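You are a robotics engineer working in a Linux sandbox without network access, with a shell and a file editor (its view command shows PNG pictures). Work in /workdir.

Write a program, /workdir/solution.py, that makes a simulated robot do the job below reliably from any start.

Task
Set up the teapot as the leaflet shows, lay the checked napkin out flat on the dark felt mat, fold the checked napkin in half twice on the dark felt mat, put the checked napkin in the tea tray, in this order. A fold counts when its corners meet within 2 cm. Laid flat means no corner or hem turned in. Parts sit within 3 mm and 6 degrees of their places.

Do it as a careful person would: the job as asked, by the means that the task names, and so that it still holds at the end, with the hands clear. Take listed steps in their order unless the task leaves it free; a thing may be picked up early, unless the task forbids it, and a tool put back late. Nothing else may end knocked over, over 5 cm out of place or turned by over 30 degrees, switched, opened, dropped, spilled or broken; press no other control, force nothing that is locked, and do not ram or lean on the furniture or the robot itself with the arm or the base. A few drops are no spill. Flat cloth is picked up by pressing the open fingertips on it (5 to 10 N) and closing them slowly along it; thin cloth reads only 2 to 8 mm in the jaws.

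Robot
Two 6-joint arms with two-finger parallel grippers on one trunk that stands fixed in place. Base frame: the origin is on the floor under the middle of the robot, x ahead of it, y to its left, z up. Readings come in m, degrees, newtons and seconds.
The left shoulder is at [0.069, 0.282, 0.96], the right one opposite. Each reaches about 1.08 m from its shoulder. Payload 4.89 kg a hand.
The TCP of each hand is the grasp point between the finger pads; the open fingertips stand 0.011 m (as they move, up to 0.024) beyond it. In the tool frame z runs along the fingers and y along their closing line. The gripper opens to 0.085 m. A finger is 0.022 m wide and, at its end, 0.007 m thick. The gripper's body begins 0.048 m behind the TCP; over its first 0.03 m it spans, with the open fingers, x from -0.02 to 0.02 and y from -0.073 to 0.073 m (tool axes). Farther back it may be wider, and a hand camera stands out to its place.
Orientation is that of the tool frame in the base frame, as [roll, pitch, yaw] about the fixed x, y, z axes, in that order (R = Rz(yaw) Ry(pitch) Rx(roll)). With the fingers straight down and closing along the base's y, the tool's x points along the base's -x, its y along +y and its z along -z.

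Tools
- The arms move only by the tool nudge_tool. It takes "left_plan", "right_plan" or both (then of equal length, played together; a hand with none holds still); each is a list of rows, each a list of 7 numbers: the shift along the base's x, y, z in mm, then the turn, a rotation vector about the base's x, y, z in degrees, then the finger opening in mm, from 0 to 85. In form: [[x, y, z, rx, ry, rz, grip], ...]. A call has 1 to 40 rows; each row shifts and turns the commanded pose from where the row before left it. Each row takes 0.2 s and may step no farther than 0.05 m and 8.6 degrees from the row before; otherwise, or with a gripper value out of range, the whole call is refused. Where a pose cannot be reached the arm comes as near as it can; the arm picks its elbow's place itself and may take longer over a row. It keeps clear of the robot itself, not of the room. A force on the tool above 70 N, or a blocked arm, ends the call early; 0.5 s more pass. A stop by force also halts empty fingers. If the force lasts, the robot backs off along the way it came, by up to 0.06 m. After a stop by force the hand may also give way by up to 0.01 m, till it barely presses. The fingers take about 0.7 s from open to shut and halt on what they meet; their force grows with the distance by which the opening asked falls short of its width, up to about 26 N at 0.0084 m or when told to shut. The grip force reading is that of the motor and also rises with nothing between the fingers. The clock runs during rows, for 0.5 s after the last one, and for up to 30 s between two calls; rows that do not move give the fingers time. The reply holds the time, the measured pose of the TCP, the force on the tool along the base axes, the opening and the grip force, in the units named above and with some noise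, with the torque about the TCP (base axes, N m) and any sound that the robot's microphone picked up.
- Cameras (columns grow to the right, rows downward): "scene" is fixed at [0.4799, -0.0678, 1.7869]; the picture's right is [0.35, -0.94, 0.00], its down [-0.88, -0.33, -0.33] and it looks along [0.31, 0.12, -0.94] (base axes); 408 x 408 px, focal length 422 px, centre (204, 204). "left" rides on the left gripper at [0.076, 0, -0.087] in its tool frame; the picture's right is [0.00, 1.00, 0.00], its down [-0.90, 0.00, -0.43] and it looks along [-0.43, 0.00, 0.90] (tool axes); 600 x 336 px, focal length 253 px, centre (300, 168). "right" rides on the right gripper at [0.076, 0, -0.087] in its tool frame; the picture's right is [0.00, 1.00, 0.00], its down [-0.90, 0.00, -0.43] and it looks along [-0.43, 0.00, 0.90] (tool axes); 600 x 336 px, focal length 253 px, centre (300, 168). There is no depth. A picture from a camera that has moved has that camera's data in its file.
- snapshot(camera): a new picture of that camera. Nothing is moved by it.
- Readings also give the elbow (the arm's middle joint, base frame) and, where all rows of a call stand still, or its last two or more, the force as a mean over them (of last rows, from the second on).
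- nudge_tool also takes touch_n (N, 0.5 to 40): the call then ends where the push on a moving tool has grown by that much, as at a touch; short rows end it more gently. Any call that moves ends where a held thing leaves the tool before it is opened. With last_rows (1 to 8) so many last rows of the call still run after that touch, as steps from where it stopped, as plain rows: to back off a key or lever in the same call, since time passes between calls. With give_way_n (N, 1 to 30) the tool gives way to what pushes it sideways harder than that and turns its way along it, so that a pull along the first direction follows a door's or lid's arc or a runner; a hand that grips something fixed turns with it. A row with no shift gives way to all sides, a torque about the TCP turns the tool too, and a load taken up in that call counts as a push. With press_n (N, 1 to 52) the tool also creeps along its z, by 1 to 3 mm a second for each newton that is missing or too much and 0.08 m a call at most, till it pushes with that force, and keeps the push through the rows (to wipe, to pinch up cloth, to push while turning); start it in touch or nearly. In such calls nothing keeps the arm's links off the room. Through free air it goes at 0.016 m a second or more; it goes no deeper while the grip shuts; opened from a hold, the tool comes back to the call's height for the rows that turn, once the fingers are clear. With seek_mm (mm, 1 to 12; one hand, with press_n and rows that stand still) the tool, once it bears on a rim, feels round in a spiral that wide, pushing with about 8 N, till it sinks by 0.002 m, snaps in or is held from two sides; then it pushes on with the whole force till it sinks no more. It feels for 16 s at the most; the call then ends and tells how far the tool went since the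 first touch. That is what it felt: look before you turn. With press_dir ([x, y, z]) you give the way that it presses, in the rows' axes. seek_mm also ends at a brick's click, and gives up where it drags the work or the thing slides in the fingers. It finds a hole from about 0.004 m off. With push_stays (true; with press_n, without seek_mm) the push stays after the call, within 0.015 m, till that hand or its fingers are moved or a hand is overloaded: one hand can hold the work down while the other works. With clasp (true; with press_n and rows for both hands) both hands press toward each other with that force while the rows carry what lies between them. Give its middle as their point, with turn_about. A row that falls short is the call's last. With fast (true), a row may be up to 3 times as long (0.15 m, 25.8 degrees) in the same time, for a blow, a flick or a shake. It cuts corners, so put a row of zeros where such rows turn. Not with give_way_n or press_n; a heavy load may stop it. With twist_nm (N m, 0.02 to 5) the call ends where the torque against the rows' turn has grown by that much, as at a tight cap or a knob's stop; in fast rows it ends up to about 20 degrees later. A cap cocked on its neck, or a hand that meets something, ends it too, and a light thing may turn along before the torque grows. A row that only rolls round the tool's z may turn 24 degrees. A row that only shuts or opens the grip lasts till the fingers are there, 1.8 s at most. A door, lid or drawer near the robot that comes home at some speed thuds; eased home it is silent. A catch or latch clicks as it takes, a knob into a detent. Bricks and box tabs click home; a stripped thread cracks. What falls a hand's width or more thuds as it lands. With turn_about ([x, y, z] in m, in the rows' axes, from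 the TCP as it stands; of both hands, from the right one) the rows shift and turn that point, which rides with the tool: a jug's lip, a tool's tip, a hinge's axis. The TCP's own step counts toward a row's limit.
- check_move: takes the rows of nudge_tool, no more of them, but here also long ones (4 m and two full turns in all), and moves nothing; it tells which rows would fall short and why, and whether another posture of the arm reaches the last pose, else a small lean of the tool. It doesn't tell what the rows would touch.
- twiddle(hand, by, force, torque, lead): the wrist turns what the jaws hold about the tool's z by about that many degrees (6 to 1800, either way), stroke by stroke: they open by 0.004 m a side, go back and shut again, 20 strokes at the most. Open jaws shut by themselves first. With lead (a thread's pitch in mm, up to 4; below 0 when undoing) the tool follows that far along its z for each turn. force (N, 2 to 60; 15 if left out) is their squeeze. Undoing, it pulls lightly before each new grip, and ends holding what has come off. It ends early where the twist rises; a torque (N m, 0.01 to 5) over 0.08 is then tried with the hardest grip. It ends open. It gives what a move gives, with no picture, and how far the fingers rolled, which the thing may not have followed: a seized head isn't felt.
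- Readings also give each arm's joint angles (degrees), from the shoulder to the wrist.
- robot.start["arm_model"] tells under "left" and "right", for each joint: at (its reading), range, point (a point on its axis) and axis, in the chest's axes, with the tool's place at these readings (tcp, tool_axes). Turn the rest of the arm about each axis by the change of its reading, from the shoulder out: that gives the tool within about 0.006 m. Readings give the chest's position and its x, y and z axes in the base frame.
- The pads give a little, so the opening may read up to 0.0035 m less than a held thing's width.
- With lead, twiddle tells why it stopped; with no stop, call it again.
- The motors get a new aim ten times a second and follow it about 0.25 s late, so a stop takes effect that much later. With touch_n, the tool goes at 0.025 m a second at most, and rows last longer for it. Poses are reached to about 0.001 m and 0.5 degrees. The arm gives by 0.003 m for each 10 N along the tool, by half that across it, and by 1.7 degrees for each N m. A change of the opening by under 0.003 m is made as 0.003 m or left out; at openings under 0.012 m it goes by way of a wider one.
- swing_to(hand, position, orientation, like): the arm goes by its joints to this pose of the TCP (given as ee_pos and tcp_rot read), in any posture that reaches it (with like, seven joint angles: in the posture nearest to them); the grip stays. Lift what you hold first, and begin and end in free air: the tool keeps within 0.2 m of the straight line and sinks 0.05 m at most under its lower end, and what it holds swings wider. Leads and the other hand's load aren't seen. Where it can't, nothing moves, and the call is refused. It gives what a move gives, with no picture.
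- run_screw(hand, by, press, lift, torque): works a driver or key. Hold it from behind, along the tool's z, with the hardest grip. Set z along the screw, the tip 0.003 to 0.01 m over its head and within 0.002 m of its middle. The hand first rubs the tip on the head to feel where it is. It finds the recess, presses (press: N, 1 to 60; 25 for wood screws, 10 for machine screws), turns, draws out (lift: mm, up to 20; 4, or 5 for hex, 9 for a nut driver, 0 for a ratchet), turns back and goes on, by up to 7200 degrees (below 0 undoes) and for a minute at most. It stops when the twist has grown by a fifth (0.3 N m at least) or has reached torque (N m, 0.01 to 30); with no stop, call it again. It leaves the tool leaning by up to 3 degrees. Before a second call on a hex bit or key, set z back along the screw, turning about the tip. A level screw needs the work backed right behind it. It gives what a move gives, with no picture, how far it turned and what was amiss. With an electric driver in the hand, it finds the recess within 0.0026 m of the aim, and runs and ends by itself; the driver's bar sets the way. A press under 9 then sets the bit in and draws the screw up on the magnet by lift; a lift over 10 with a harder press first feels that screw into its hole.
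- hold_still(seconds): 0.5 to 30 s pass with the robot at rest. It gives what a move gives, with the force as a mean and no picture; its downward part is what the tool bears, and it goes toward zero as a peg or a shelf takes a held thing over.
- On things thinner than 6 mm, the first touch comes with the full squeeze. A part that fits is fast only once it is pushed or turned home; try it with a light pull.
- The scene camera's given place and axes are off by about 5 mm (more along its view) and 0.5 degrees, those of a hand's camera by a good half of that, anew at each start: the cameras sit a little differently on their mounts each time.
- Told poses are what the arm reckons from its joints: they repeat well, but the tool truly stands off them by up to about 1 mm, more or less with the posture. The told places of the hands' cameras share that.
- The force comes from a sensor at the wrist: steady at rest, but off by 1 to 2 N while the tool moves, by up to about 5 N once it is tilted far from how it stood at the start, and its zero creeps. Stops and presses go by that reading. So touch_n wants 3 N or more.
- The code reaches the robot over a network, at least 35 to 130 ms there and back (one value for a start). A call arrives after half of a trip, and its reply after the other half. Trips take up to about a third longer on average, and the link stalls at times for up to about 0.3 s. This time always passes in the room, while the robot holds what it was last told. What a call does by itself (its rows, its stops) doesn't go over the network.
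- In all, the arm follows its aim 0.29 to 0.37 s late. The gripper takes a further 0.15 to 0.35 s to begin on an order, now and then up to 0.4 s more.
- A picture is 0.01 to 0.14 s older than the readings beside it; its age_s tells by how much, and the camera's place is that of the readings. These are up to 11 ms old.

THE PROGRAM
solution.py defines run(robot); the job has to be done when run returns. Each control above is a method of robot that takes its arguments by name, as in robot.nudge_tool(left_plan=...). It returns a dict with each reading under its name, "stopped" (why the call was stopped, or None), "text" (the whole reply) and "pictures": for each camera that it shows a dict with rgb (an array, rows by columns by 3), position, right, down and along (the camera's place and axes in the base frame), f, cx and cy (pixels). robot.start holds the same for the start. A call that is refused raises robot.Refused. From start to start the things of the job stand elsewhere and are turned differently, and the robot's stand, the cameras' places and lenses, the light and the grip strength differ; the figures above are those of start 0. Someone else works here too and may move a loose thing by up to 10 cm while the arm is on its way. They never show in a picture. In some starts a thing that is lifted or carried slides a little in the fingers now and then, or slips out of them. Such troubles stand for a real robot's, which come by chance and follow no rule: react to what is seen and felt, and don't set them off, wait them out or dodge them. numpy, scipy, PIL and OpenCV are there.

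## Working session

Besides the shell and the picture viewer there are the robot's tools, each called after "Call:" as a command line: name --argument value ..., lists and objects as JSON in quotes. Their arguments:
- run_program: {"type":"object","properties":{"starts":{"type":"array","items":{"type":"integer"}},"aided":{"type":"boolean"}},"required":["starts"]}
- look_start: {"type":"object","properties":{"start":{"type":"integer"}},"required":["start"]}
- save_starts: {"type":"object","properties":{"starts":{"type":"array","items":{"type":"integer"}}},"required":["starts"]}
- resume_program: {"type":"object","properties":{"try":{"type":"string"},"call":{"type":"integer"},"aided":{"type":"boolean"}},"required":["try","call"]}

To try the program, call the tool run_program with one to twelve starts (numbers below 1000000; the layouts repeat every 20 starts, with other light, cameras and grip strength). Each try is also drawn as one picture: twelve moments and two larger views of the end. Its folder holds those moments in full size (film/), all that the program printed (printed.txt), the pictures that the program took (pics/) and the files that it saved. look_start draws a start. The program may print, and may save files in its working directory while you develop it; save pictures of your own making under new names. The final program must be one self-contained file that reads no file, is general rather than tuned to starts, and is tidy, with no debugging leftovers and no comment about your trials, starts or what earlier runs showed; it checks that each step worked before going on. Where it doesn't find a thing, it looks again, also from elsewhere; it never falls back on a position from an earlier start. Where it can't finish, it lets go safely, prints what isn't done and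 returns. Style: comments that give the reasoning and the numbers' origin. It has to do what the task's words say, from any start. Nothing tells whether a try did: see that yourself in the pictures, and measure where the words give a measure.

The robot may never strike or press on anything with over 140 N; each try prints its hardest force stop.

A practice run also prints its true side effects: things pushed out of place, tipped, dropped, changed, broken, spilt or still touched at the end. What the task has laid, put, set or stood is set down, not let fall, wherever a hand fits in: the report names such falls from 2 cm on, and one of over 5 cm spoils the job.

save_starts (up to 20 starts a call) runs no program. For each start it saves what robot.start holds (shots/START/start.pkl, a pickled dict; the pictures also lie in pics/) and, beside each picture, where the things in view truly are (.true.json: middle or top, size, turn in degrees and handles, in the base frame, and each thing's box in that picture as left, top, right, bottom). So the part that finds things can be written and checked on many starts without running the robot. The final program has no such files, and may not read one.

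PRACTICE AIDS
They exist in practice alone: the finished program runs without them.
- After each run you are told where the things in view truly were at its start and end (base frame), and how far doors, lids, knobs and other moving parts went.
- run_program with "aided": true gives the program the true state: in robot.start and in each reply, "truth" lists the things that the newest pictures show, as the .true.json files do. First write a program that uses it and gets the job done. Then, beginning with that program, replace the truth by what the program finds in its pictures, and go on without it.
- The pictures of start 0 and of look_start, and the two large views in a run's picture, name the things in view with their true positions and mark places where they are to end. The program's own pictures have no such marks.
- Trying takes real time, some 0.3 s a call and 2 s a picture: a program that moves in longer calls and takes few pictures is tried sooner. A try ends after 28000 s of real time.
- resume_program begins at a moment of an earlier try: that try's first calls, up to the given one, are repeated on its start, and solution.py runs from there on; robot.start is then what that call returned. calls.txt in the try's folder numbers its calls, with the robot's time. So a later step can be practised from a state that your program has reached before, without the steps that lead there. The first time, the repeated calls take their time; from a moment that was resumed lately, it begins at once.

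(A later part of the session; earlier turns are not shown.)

```bash
cd /workdir/dev; ls; wc -l p*.py; cat mk.sh; cat p1_core.py
```

```text
base0.py
c1.py
c10.py
c11.py
c12.py
c13.py
c14.py
c15.py
c16.py
c17.py
c18.py
c19.py
c2.py
c20.py
c21.py
c22.py
c23.py
c24.py
c25.py
c26.py
c27.py
c28.py
c29.py
c3.py
c30.py
c31.py
c32.py
c33.py
c34.py
c35.py
c36.py
c37.py
c38.py
c39.py
c4.py
c40.py
c41.py
c42.py
c43.py
c44.py
c5.py
c6.py
c7.py
c8.py
c9.py
cal0.py
cal1.py
cv.py
cx.py
cy.py
dbg.py
e1.py
e2.py
e3.py
e4.py
e5.py
e6.py
e7.py
e8.py
fing.py
fing2.py
g1.py
kin.py
last.sh
lib.py
log.sh
looks.sh
m1.py
m2.py
meas.py
meas2.py
mk.sh
mont.py
mount0.pkl
off.py
p1_core.py
p2_things.py
p3_table.py
p4_tea.py
p5_sheet.py
p6_napkin.py
par0.pkl
segs.pkl
show.sh
side.py
t1.py
t2.py
t3.py
t4.py
t5.py
t6.py
t7.py
t8.py
t9.py
tl.py
u1.py
u2.py
u3.py
u4.py
u5.py
u6.py
u7.py
u8.py
  491 p1_core.py
  229 p2_things.py
  204 p3_table.py
  330 p4_tea.py
  133 p5_sheet.py
  514 p6_napkin.py
 1901 total
#!/bin/bash
# mk.sh extra.py ... : solution.py = parts + extras
cd /workdir/dev
cat p[0-9]_*.py "$@" > ../solution.py
python -m py_compile ../solution.py && wc -l ../solution.py
import itertools

import cv2
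import numpy as np
from scipy import ndimage
from scipy.interpolate import CubicSpline
from scipy.spatial.transform import Rotation

MM = 0.001
UP = np.array([0.0, 0.0, 1.0])
ROW_S = 0.2                  # duration of one row of nudge_tool
OPEN = 85.0                  # widest opening, mm
TABLE = 0.74                 # a standard table's height; a first guess that the hands' cameras refine


class Stuck(Exception):
    """A step that could not be done; the message says which."""


# ---------------------------------------------------------------- geometry

def unit(v):
    v = np.asarray(v, float)
    return v / (np.linalg.norm(v, axis=-1, keepdims=True) + 1e-12)


def wrap(degrees, period=360.0):
    return (degrees + period / 2) % period - period / 2


def ramp(value, none, full):
    return np.clip((value - none) / (full - none), 0, 1)


def heading(v):
    return np.degrees(np.arctan2(v[1], v[0]))


def toward(degrees):
    return np.array([np.cos(np.radians(degrees)), np.sin(np.radians(degrees)), 0.0])


def at(xy, z):
    return np.array([xy[0], xy[1], z], float)


def apart(a, b):
    """Distance as seen from above."""
    return float(np.hypot(a[0] - b[0], a[1] - b[1]))


def turned(degrees):
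    return Rotation.from_rotvec(np.asarray(degrees, float), degrees=True).as_matrix()


def turn_of(R):
    return Rotation.from_matrix(R).as_rotvec(degrees=True)


class Pose:
    """A rigid frame: origin p and axes R (columns)."""

    def __init__(self, p, R=None):
        self.p = np.array(p, float)
        self.R = np.eye(3) if R is None else R

    def __matmul__(self, other):
        return Pose(self.out(other.p), self.R @ other.R)

    def inverse(self):
        return Pose(-self.p @ self.R, self.R.T)

    def out(self, points):
        return np.asarray(points) @ self.R.T + self.p

    def into(self, points):
        return (np.asarray(points) - self.p) @ self.R

    def moved(self, shift):
        return Pose(self.p + shift, self.R)

    def raised(self, height):
        return self.moved(height * UP)

    @property
    def yaw(self):
        return heading(self.R[:, 0])

    @property
    def tilt(self):
        return np.degrees(np.arccos(np.clip(self.R[2, 2], -1, 1)))


def shifts_within(*limits, step=1.0):
    """A grid of shifts up to these limits along x, y and z (mm), the smallest first."""
    grid = np.array(list(itertools.product(*(np.arange(-limit, limit + step / 2, step) for limit in limits))))
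    return grid[np.argsort(np.linalg.norm(grid, axis=1))] * MM


def upright(p, yaw=0.0):
    return Pose(p, turned(yaw * UP))


FINGERS_DOWN = np.diag([-1.0, 1.0, -1.0])


def tool(p, yaw=0.0, lean=0.0, side=0.0):
    """Tool pose whose camera faces `yaw` and whose fingertips swing `lean` degrees that way.

    Leaning keeps the pads upright; `side` swings the fingertips to the left of `yaw`.
    """
    return Pose(p, turned(yaw * UP) @ turned([0, -lean, 0]) @ turned([side, 0, 0]) @ FINGERS_DOWN)


def yaw_and_swing(pose):
    """Splits a tool's orientation into a roll about the vertical and a swing away from it."""
    x, y, z, w = Rotation.from_matrix(pose.R @ FINGERS_DOWN).as_quat()
    yaw = wrap(2 * np.degrees(np.arctan2(z, w)))
    return yaw, turn_of(pose.R @ FINGERS_DOWN @ turned(-yaw * UP))


def between(a, b, shares):
    """Tool poses from a to b. The roll never passes 180 degrees, where the wrist has its stop."""
    (yaw_a, swing_a), (yaw_b, swing_b) = yaw_and_swing(a), yaw_and_swing(b)
    return [Pose(a.p + s * (b.p - a.p), turned(swing_a + s * (swing_b - swing_a))
                 @ turned((yaw_a + s * (yaw_b - yaw_a)) * UP) @ FINGERS_DOWN) for s in shares]


def swept_angle(a, b):
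    (yaw_a, swing_a), (yaw_b, swing_b) = yaw_and_swing(a), yaw_and_swing(b)
    return np.hypot(yaw_b - yaw_a, np.linalg.norm(swing_b - swing_a))


def tip_reach(opening):
    """How far the fingertips stand beyond the TCP: they ride on 57 mm parallel links,
    which gives the stated 11 mm when open and 24 mm when nearly shut."""
    sideways = 37.6 - (OPEN - opening) / 2
    return min(np.sqrt(57.15 ** 2 - sideways ** 2) - 32.5, 24.0) * MM


def tips_at(point, opening, yaw=0.0, lean=0.0, side=0.0):
    """Tool pose that has the middle between the fingertips at `point`."""
    pose = tool(point, yaw, lean, side)
    return pose.moved(-tip_reach(opening) * pose.R[:, 2])


# The gripper as boxes in the tool frame: (half x, inner y, outer y, from, to), in mm, with y
# counted from the pad's face and the last two from the fingertip back. Measured in the hand
# camera's pictures: pad, its backing, inner link, outer link.
FINGER_BOXES = np.array([(11, 0, 7, 0, 38), (8, 0, 13, 8, 40), (20, -4, 16, 36, 70), (18, 0, 33, 42, 75)]) * MM
BODY_BOXES = np.array([((-20, -40, -80), (20, 40, -48)),        # knuckles, as stated
                       ((-42, -45, -200), (42, 45, -78)),       # housing and wrist
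                       ((55, -24, -125), (105, 24, -72))]) * MM  # camera, with a margin


def gripper_boxes(opening):
    half, tip = opening * MM / 2, tip_reach(opening)
    boxes = []
    for x, inner, outer, start, end in FINGER_BOXES:
        boxes.append([(-x, half + inner, tip - end), (x, half + outer, tip - start)])
        boxes.append([(-x, -half - outer, tip - end), (x, -half - inner, tip - start)])
    return np.concatenate([boxes, BODY_BOXES])


def gripper_points(opening):
    """Points all over the gripper, for clearance checks."""
    grid = np.array(list(itertools.product((0, 0.5, 1), repeat=3)))
    return np.concatenate([low + grid * (high - low) for low, high in gripper_boxes(opening)])


# ---------------------------------------------------------------- pictures

# The hand camera in the tool frame; columns: right, down, along.
CAMERA = Pose([0.07645, 0.0, -0.087], np.array([[0, 1, 0], [-0.90259, 0, -0.4305], [-0.4305, 0, 0.90259]]).T)


def told_pose(picture):
    u, _, vt = np.linalg.svd(np.array([picture["right"], picture["down"], picture["along"]], float).T)
    return Pose(picture["position"], u @ vt)


class View:
    """A picture with the pose of its camera and, for a hand's camera, of the gripper in it."""

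    def __init__(self, picture, camera, gripper=None, opening=OPEN, cast=(0.0, 0.0)):
        self.rgb, self.cast = np.asarray(picture["rgb"]), cast
        self.smooth = cv2.GaussianBlur(self.rgb.astype(np.float32), (0, 0), 0.7)
        self.camera, self.gripper, self.opening = camera, gripper, opening
        self.f = picture["f"]
        self.centre = np.array([picture["cx"], picture["cy"]]) - 0.5
        self.size = np.array(self.rgb.shape[1::-1])
        self.cache = {}

    def pixel(self, points):
        q = self.camera.into(points)
        return q[..., :2] / np.maximum(q[..., 2:], 1e-3) * self.f + self.centre

    def ray(self, pixels):
        flat = (np.asarray(pixels, float) - self.centre) / self.f
        return unit(np.concatenate([flat, np.ones_like(flat[..., :1])], -1) @ self.camera.R.T)

    def on_level(self, pixels, z):
        ray = self.ray(pixels)
        return self.camera.p + ray * (z - self.camera.p[2]) / np.minimum(ray[..., 2:], -1e-3)

    def sample(self, image, pixels):
        """Values of `image` between its pixels; `pixels` has the shape (m, n, 2)."""
        pixels = np.clip(pixels, -9, 9999).astype(np.float32)
        return np.concatenate([cv2.remap(image, part[..., 0], part[..., 1], cv2.INTER_LINEAR,
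                                         borderMode=cv2.BORDER_REPLICATE)
                               for part in np.split(pixels, range(30000, len(pixels), 30000))])

    def tint(self):
        """Per pixel log(red / green) and log(blue / green), less the camera's colour cast."""
        log = np.log(self.smooth + 4)
        return log[..., 0] - log[..., 1] - self.cast[0], log[..., 2] - log[..., 1] - self.cast[1]

    def hidden(self):
        """The pixels that the hand's own fingers cover, and the picture's border."""
        if "hidden" not in self.cache:
            mask = np.pad(np.zeros(self.size[::-1] - 2, np.uint8), 1, constant_values=1)
            if self.gripper is not None:
                for box in gripper_boxes(self.opening)[:-2]:
                    corners = self.pixel(self.gripper.out(list(itertools.product(*box.T))))
                    cv2.fillConvexPoly(mask, cv2.convexHull(corners.round().astype(np.int32)), 1)
            self.cache["hidden"] = mask > 0
        return self.cache["hidden"]

    def colour(self, name):
        """0 to 1 per pixel: how well it fits the named colour; 0.5 where the fingers are.

        Tints against the felt's grey: glaze (-0.36, 0.18), amber glass (0.3, -0.45),
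        tray (0.21, -0.35), table (-0.15, -0.2), wax (0.05, -0.1).
        """
        if name not in self.cache:
            red, blue = self.tint()
            light = self.smooth.mean(2)
            if name == "blue":
                fit = ramp(blue - red, 0.12, 0.25)
            elif name == "warm":
                fit = ramp(red - blue, 0.25, 0.4)
            elif name == "green":
                fit = ramp(np.minimum(-red, -blue), 0.04, 0.1)
            elif name == "grey":
                fit = ramp(np.hypot(red, blue), 0.22, 0.13)
            elif name == "felt":  # lenient, as it is asked before the cast is known
                fit = ramp(light, 120, 95) * ramp(blue - red, 0.52, 0.4) * ramp(blue, -0.12, -0.07)
            elif name == "white":
                fit = ramp(self.smooth.min(2), 135, 175) * ramp(np.hypot(red, blue), 0.32, 0.22)
            else:  # "line": lighter than both its sides and under 12 mm wide
                width = int(self.f * 6 * MM / (self.camera.p[2] - TABLE)) * 2 + 3
                ground = cv2.morphologyEx(light, cv2.MORPH_OPEN, np.ones((width, width)))
                fit = ramp(light / (ground + 1), 1.08, 1.3) * ramp(np.abs(red - blue), 0.25, 0.15)
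            self.cache[name] = np.where(self.hidden(), 0.5, fit).astype(np.float32)
        return self.cache[name]

    def shows(self, points):
        """Which points lie in the picture and not behind the hand's own fingers."""
        pixels = self.pixel(points)
        shown = np.all((pixels > 2) & (pixels < self.size - 3), axis=-1)
        if self.gripper is not None:
            eye = self.gripper.into(self.camera.p)
            way = self.gripper.into(points) - eye + 1e-9
            for low, high in gripper_boxes(self.opening)[:-2]:
                a, b = (low - 0.7 * MM - eye) / way, (high + 0.7 * MM - eye) / way
                enters, leaves = np.minimum(a, b).max(-1), np.maximum(a, b).min(-1)
                shown &= (enters > leaves) | (enters > 1)
        return shown

    def normals(self, points, tangents):
        pixels = self.pixel(points)
        along = unit(self.pixel(points + 0.1 * MM * tangents) - pixels)
        return pixels, np.stack([-along[..., 1], along[..., 0]], -1)

    def edges_near(self, points, tangents, reach):
        """For each model edge point the colour edge nearest across it, within `reach` pixels."""
        pixels, normals = self.normals(points, tangents)
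        along = normals[:, ::-1] * [1, -1]
        steps = np.arange(-reach - 1, reach + 1.01, 0.5)
        line = pixels[:, None] + steps[:, None] * normals[:, None]
        colours = sum(self.sample(self.smooth, line + s * along[:, None]) for s in (-1.5, 0, 1.5)) / 3
        slope = np.linalg.norm(colours[:, 2:] - colours[:, :-2], axis=2)
        inner, steps = slope[:, 1:-1], steps[2:-2]
        peaks = inner * (inner >= slope[:, 2:]) * (inner >= slope[:, :-2])
        # The root keeps a strong edge nearby from drowning a weaker one in the right place.
        best = (np.sqrt(peaks) * np.exp(-0.5 * (steps / reach) ** 2)).argmax(1)
        rows = np.arange(len(best))
        a, b, c = (slope[rows, best + k] for k in range(3))
        offset = steps[best] + np.clip(0.25 * (a - c) / np.minimum(a - 2 * b + c, -1e-6), -0.5, 0.5)
        return pixels + offset[:, None] * normals, normals, peaks[rows, best] > 5.0  # grain stays under 5

    def edge_strength(self, pixels, normals, blur):
        """0 to 1: how clearly an edge runs across `normals` at `pixels`, give or take `blur` pixels."""
        if blur not in self.cache:
            gx, gy = (cv2.Sobel(self.smooth, cv2.CV_32F, *d, scale=1 / 8) for d in ((1, 0), (0, 1)))
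            tensor = np.dstack([(gx * gx).sum(2), 2 * (gx * gy).sum(2), (gy * gy).sum(2)])
            tensor /= tensor[..., :1] + tensor[..., 2:] + 10.0 ** 2  # 10 levels a pixel count half
            self.cache[blur] = cv2.GaussianBlur(tensor, (0, 0), blur)
        tensor = self.sample(self.cache[blur], pixels)
        nx, ny = normals[..., 0], normals[..., 1]
        lead = (tensor[..., 0] - tensor[..., 2]) * (nx * nx - ny * ny) + 2 * tensor[..., 1] * nx * ny
        return np.maximum(lead, 0)


def segments(ends, count):
    """Points and tangents spread over straight edges given by their ends."""
    a, b = ends[:, None, 0], ends[:, None, 1]
    points = a + (np.arange(count)[:, None] + 0.5) / count * (b - a)
    return points.reshape(-1, 3), np.repeat(unit(b - a)[:, 0], count, axis=0)


def fit_pose(view, outline, pose, spread, reaches):
    """Moves a model until its edges lie on the picture's.

    outline(pose) gives the visible edge points and tangents in the model's frame. `spread`
    says how far the pose may be off (3 shifts in mm, 3 turns in degrees; 0 pins it).
    Returns the pose and the share of the edge that was found within a pixel.
    """
    spread = np.asarray(spread, float) * [MM, MM, MM, 1, 1, 1]
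    free = np.flatnonzero(spread)

    def posed(x):
        change = np.zeros(6)
        change[free] = x * spread[free]
        return Pose(pose.p + change[:3], turned(change[3:]) @ pose.R)

    x, share = np.zeros(len(free)), 0.0
    for reach in reaches:
        now = posed(x)
        points, tangents = outline(now)
        if len(points) < 12:
            return now, 0.0
        edges, normals, found = view.edges_near(now.out(points), tangents @ now.R.T, reach)

        def gaps(x):
            return ((view.pixel(posed(x).out(points)) - edges) * normals).sum(1)

        gap = gaps(x)
        slope = np.stack([(gaps(x + 0.01 * e) - gap) / 0.01 for e in np.eye(len(x))], 1)
        step = np.zeros(len(x))
        for _ in range(6):
            # Neighbouring points err alike, so each counts as if it were 1.5 pixels off.
            weight = found / (1 + ((gap + slope @ step) / (reach / 3)) ** 2) / 1.5 ** 2
            step = -np.linalg.solve(slope.T @ (slope * weight[:, None]) + np.eye(len(x)), slope.T @ (weight * gap) + x)
        x = x + step
        share = np.mean(found & (np.abs(gap + slope @ step) < 1.0))
    return posed(x), share


# Edges of the open right-hand finger in the tool frame (mm), measured with a camera that
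# had been calibrated from many viewpoints. The other finger is their mirror image.
FINGER_EDGES = np.array([
    [(11.5, 48.9, -25), (11.5, 48.9, 3)], [(11.3, 44.0, -25), (11.3, 44.0, 3)],
    [(-10.8, 42.65, -25), (-10.8, 42.65, 5)], [(5, 42.2, 9.5), (-6, 42.2, 9.5)],
    [(11, 48.2, -26.7), (11, 44.6, -26.7)], [(11.2, 48.0, 7.2), (11.2, 44.0, 7.2)],
    [(17.5, 66.7, -54), (17.5, 67.9, -44.6)], [(6.4, 66.1, -32.4), (6.4, 61, -30.6)],
    [(7.9, 55.4, -22), (7.9, 55.4, -12)]]) * MM


def camera_on_tool(pictures):
    """Where a hand's camera truly sits, from the open fingers in its pictures.

    The told mount is some 3 mm off, and the parts fit with 1 mm to spare. The mean of
    several pictures keeps the fingers sharp and washes the background out.
    """
    mean = dict(pictures[0], rgb=np.mean([p["rgb"] for p in pictures], axis=0))
    view = View(mean, Pose(np.zeros(3)))
    points, tangents = segments(np.concatenate([FINGER_EDGES, FINGER_EDGES * [1, -1, 1]]), 10)
    told = CAMERA.inverse()
    shifts = shifts_within(8, 8, 13.6, step=0.8)
    pixels, normals = view.normals(told.out(points) + shifts[:, None], tangents @ told.R.T)
    rough = told.moved(shifts[view.edge_strength(pixels, normals, 1.0).mean(1).argmax()])
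    pose, share = fit_pose(view, lambda _: (points, tangents), rough, (3, 3, 3, 0.4, 0.4, 0.4), (2.5, 2, 1.5, 1.5))
    return pose.inverse(), share


# ---------------------------------------------------------------- the arms

class Hand:
    """One arm: its readings, what it can reach, its moves and its camera."""

    def __init__(self, rig, name):
        self.rig, self.name = rig, name
        self.side = 1 if name == "left" else -1
        self.grip = OPEN
        self.mount, self.cast = CAMERA, (0.0, 0.0)
        start = rig.reading
        # The camera's told place and the tool's differ by a steady fraction of a millimetre.
        # Everything is measured through the camera, so its version is the one to go by.
        self.bias = (told_pose(start["pictures"][name]) @ CAMERA.inverse()).p - start[name + "_ee_pos"]
        model = start["arm_model"][name]
        point, axis = np.array(model["point"]), np.array(model["axis"])

        def span(a, b):
            return np.linalg.norm(np.cross(point[b] - point[a], axis[1]))

        self.base = point[0] + start["chest position"]
        self.upper, self.fore, self.wrist = span(1, 3), span(3, 4), abs((point[6] - point[5]) @ axis[5])
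        self.inset = abs((point[5] - point[0]) @ axis[1])
        self.length = abs((model["tcp"] - point[5]) @ axis[6])

    @property
    def pose(self):
        reading = self.rig.reading
        return Pose(reading[self.name + "_ee_pos"] + self.bias,
                    Rotation.from_euler("xyz", reading[self.name + "_tcp_rot"], degrees=True).as_matrix())

    @property
    def opening(self):
        return self.rig.reading[self.name + "_grip_width"] / MM

    @property
    def force(self):
        return np.array(self.rig.reading[self.name + "_contact_force"])

    def slack(self, pose):
        """By how much the arm could stretch further at this pose; below 0 it is out of reach."""
        fingers = pose.R[:, 2]
        wrist = pose.p - self.length * fingers - self.base
        azimuth = heading(wrist) + self.side * np.degrees(np.arcsin(self.inset / max(apart(wrist, (0, 0)), 0.2)))
        across = toward(azimuth + 90)
        stretch = np.linalg.norm(wrist - (wrist @ across) * across - self.wrist * unit(np.cross(fingers, across)))
        if abs(yaw_and_swing(pose)[0] - azimuth) > 160:  # the last joint stops at 175 degrees
            return -1.0
        return self.upper + self.fore - stretch

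    def reaches(self, *poses, spare=4 * MM):
        return all(self.slack(pose) > spare for pose in poses)

    def go(self, *poses, **how):
        return self.rig.go({self: poses}, **how)

    def settle(self, pose, within=0.3 * MM):
        """A move ends up to 1 mm off; short moves after it take that out."""
        for _ in range(3):
            if np.linalg.norm(self.pose.p - pose.p) < within and swept_angle(self.pose, pose) < 0.3:
                break
            self.go(pose, speed=0.02, rest=1)

        self.rig.set_grips({self: opening})

    def picture(self):
        return self.rig.robot.snapshot(camera=self.name)["pictures"][self.name]

    def view(self, picture=None):
        picture = picture or self.picture()
        gripper = told_pose(picture) @ CAMERA.inverse()
        return View(picture, gripper @ self.mount, gripper, self.opening, self.cast)


class Rig:
    """The robot: turns lists of tool poses into rows and keeps the newest readings."""

    def __init__(self, robot):
        self.robot, self.reading, self.cast = robot, robot.start, (0.0, 0.0)
        self.left, self.right = self.hands = Hand(self, "left"), Hand(self, "right")

    def nudge(self, plans, **options):
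        """Plays rows, 40 to a call. Returns why the robot stopped early, or None."""
        for first in range(0, len(next(iter(plans.values()))), 40):
            rows = {hand.name + "_plan": np.asarray(plan, float)[first:first + 40].tolist()
                    for hand, plan in plans.items()}
            self.reading = self.robot.nudge_tool(**rows, **options)
            if self.reading["stopped"]:
                return self.reading["stopped"]
        return None

    def go(self, paths, speed=0.2, spin=35.0, rest=0, **options):
        """Takes each hand through its poses, all in step. speed: m/s, spin: degrees/s."""
        paths = {hand: [hand.pose, *poses] for hand, poses in paths.items()}
        seconds = np.max([[max(np.linalg.norm(b.p - a.p) / speed, swept_angle(a, b) / spin)
                           for a, b in zip(poses, poses[1:])] for poses in paths.values()], axis=0)
        clock = np.r_[0, np.cumsum(seconds + 1e-6)]
        ticks = np.interp(np.linspace(0, clock[-1], int(np.ceil(clock[-1] / ROW_S)) + 1), clock, range(len(clock)))
        plans = {}
        for hand, poses in paths.items():
            legs = np.minimum(ticks.astype(int), len(poses) - 2)
            stops = [between(poses[leg], poses[leg + 1], [tick - leg])[0] for leg, tick in zip(legs, ticks)]
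            plans[hand] = [[*(b.p - a.p) / MM, *turn_of(b.R @ a.R.T), hand.grip] for a, b in zip(stops, stops[1:])]
            plans[hand] += [[0] * 6 + [hand.grip]] * rest
        return self.nudge(plans, **options)

    def set_grips(self, openings):
        for hand, opening in openings.items():
            hand.grip = float(np.clip(opening, 0, OPEN))
        return self.nudge({hand: [[0] * 6 + [hand.grip]] * 2 for hand in openings})

    def scene(self):
        picture = self.robot.snapshot(camera="scene")["pictures"]["scene"]
        return View(picture, told_pose(picture), cast=self.cast)
```

```bash
cd /workdir/dev; cat p5_sheet.py
```

```text
# ---------------------------------------------------------------- seeing the napkin
# Measured on the napkin lying flat: a 278 mm square with seven stripes each way, 12 mm wide.
# The outer stripes run 14 mm from two neighbouring hems and 25 mm from the other two.

NAPKIN = 278 * MM
MARGINS = (14.3, 25.5)


class Corner:
    """A point of the outline; `inward` halves its angle. `score` (up to 1) tells how well the
    stripes there fit a true corner."""

    def __init__(self, p, inward, score=0.0):
        self.p, self.inward, self.score = p, inward, score

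    @property
    def true(self):
        return self.score > 0.75


def corner_patterns(steps):
    """How red a corner is along its two hems, for each pair of margins and small errors in them."""
    def stripes(margin):
        return ramp(np.abs(wrap(steps - margin, NAPKIN / MM / 7)), 8, 4)

    patterns = []
    for a, b, off_a, off_b in itertools.product(MARGINS, MARGINS, (-2.5, 0, 2.5), (-2.5, 0, 2.5)):
        pattern = np.add.outer(stripes(a + off_a), stripes(b + off_b)).ravel()
        patterns.append(unit(pattern - pattern.mean()))
    return np.array(patterns)


class Sheet:
    """The napkin in one picture, redrawn in 1 mm cells as seen from straight above."""

    STEPS = np.arange(3, 37, 1.5)
    PATTERNS = corner_patterns(STEPS)

    def __init__(self, view, low, high, z):
        self.view, self.low, self.z = view, np.array(low[:2]), z
        x, y = np.meshgrid(np.arange(low[0], high[0], MM), np.arange(low[1], high[1], MM), indexing="ij")
        self.grid = np.dstack([x, y])
        pixels = view.pixel(np.dstack([x, y, np.full(x.shape, z)]))
        # Tints (red, blue) against the felt: cream (0.06, -0.13), stripe (0.22, -0.14), table
        # (-0.14, -0.18), tray (0.21, -0.35). Glare washes them out, but only the cloth glares in red.
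        red, blue = view.tint()
        fit = np.maximum(ramp(red - blue, 0.07, 0.19) * ramp(blue, -0.29, -0.21),
                         ramp(view.smooth[..., 0], 215, 235) * ramp(blue, -0.2, -0.12) * ramp(red, -0.08, -0.03))
        blind = cv2.dilate(view.hidden().astype(np.uint8), np.ones((5, 5)))
        self.blind = view.sample(blind, pixels) > 0
        self.red = np.clip(view.sample(red.astype(np.float32), pixels), 0.06, 0.4)
        cloth = (view.sample(fit.astype(np.float32), pixels) > 0.5) & ~self.blind
        cloth = ndimage.binary_fill_holes(ndimage.binary_closing(ndimage.binary_opening(cloth), iterations=2))
        labels, count = ndimage.label(cloth)
        # Only the napkin has both cream and deep red in it.
        cream, crossings = (np.bincount(labels[part], minlength=count + 2)[1:] for part in (self.red < 0.12, self.red > 0.3))
        likeness = np.minimum(cream / 10, crossings)
        self.found = likeness.max() > 60
        self.mask = labels == likeness.argmax() + 1
        if self.found:
            line = max(cv2.findContours(self.mask.astype(np.uint8), cv2.RETR_EXTERNAL, cv2.CHAIN_APPROX_NONE)[0], key=len)
            run = np.r_[0, np.cumsum(np.linalg.norm(np.diff(line[:, 0], axis=0), axis=1))]
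            cells = line[np.searchsorted(run, np.arange(run[-1])), 0, ::-1]  # one for each millimetre
            self.outline = self.sharpened(ndimage.gaussian_filter1d(self.points(cells), 1.0, axis=0, mode="wrap"))
            self.middle = self.points(np.argwhere(self.mask)).mean(0)
            self.share = cv2.contourArea(self.outline[:, :2].astype(np.float32)) / NAPKIN ** 2
            unseen = ndimage.binary_dilation(np.pad(self.blind[1:-1, 1:-1], 1, constant_values=True), iterations=3)
            self.cut = unseen[tuple(cells.T)]

    def points(self, cells):
        return np.c_[self.low + cells * MM, np.full(len(cells), self.z)]

    def sharpened(self, line):
        """Blur spreads the bright cloth's tint by a pixel or two; its edge is where the colour changes fastest."""
        outward = unit(np.cross(np.roll(line, -4, 0) - np.roll(line, 4, 0), UP))
        outward *= np.sign(((line - line.mean(0)) * outward).sum())
        steps = np.arange(-6, 3.1, 0.5) * MM
        colours = self.view.sample(self.view.smooth, self.view.pixel(line[:, None] + steps[:, None] * outward[:, None]))
        slope = ndimage.uniform_filter1d(np.linalg.norm(colours[:, 4:] - colours[:, :-4], axis=2), 7, axis=0, mode="wrap")
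        return line + ndimage.uniform_filter1d(steps[2:-2][slope.argmax(1)], 7, mode="wrap")[:, None] * outward

    def values(self, image, points):
        return ndimage.map_coordinates(image.astype(np.float32), ((points[..., :2] - self.low) / MM).T, order=1).T

    def corner(self, index):
        """The outline at this index, taken for a corner."""
        def stretch(way, start, end):
            return self.outline.take(index + way * np.arange(start, end), axis=0, mode="wrap")

        point = self.outline[index]
        near = np.argwhere(self.mask & (np.linalg.norm(self.grid - point[:2], axis=2) < 35 * MM))
        best = Corner(point, unit(self.points(near).mean(0) - point))
        for length in (16, 28):  # a hem may soon vanish under another layer
            sides = [stretch(way, 4, length) for way in (-1, 1)]
            hems = [unit(side[-4:].mean(0) - side[:4].mean(0)) for side in sides]
            if abs(hems[0] @ hems[1]) > 0.45:
                continue
            back_to_tip = np.linalg.lstsq(np.c_[hems[0], -hems[1]], sides[1].mean(0) - sides[0].mean(0), rcond=None)[0]
            tip = sides[0].mean(0) + back_to_tip[0] * hems[0]
            patch = tip + MM * (self.STEPS[:, None, None] * hems[0] + self.STEPS[None, :, None] * hems[1])
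            red = (self.values(self.red, patch) * self.values(self.mask, patch)).ravel()
            score = (self.PATTERNS @ unit(red - red.mean())).max() - 20 * max(apart(tip, point) - 3 * MM, 0)
            if score > max(best.score, 0.5):
                best = Corner(tip, unit(hems[0] + hems[1]), score)
        return best

    def corners(self):
        """The outline's sharp outward bends, the likeliest true corner first."""
        back, ahead = (unit(np.roll(self.outline, way, 0) - self.outline) for way in (18, -18))
        sharp = (back * ahead).sum(1)
        peaks = (sharp == ndimage.maximum_filter1d(sharp, 21, mode="wrap")) & (sharp > -0.7)
        peaks &= self.values(self.mask, self.outline + 4 * MM * unit(back + ahead)) > 0.5
        peaks &= ~ndimage.maximum_filter1d(self.cut, 25, mode="wrap")
        return sorted(map(self.corner, np.flatnonzero(peaks)), key=lambda corner: -corner.score)

    def extreme(self, measure):
        """The corner at which `measure`, one value for each point of the outline, is greatest."""
        blunt = self.corner(int(measure.argmax()))
        return max([blunt, *(corner for corner in self.corners() if apart(corner.p, blunt.p) < 15 * MM)],
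                   key=lambda corner: corner.score)

    def square(self):
        """The four corners of a napkin that lies more or less open: near left, near right, far left, far right."""
        yaw = wrap(self.box()[0].yaw, 90)
        return [self.extreme(self.outline @ toward(yaw + turn)) for turn in (135, -135, 45, -45)]

    def box(self):
        """The tightest rectangle round the outline: its frame, with x along the shorter side,
        and its half sides."""
        middle, sides, angle = cv2.minAreaRect((self.outline[:, :2] / MM).astype(np.float32))
        return upright(at(np.array(middle) * MM, self.z), angle + 90 * (sides[0] > sides[1])), np.sort(sides) * MM / 2
```

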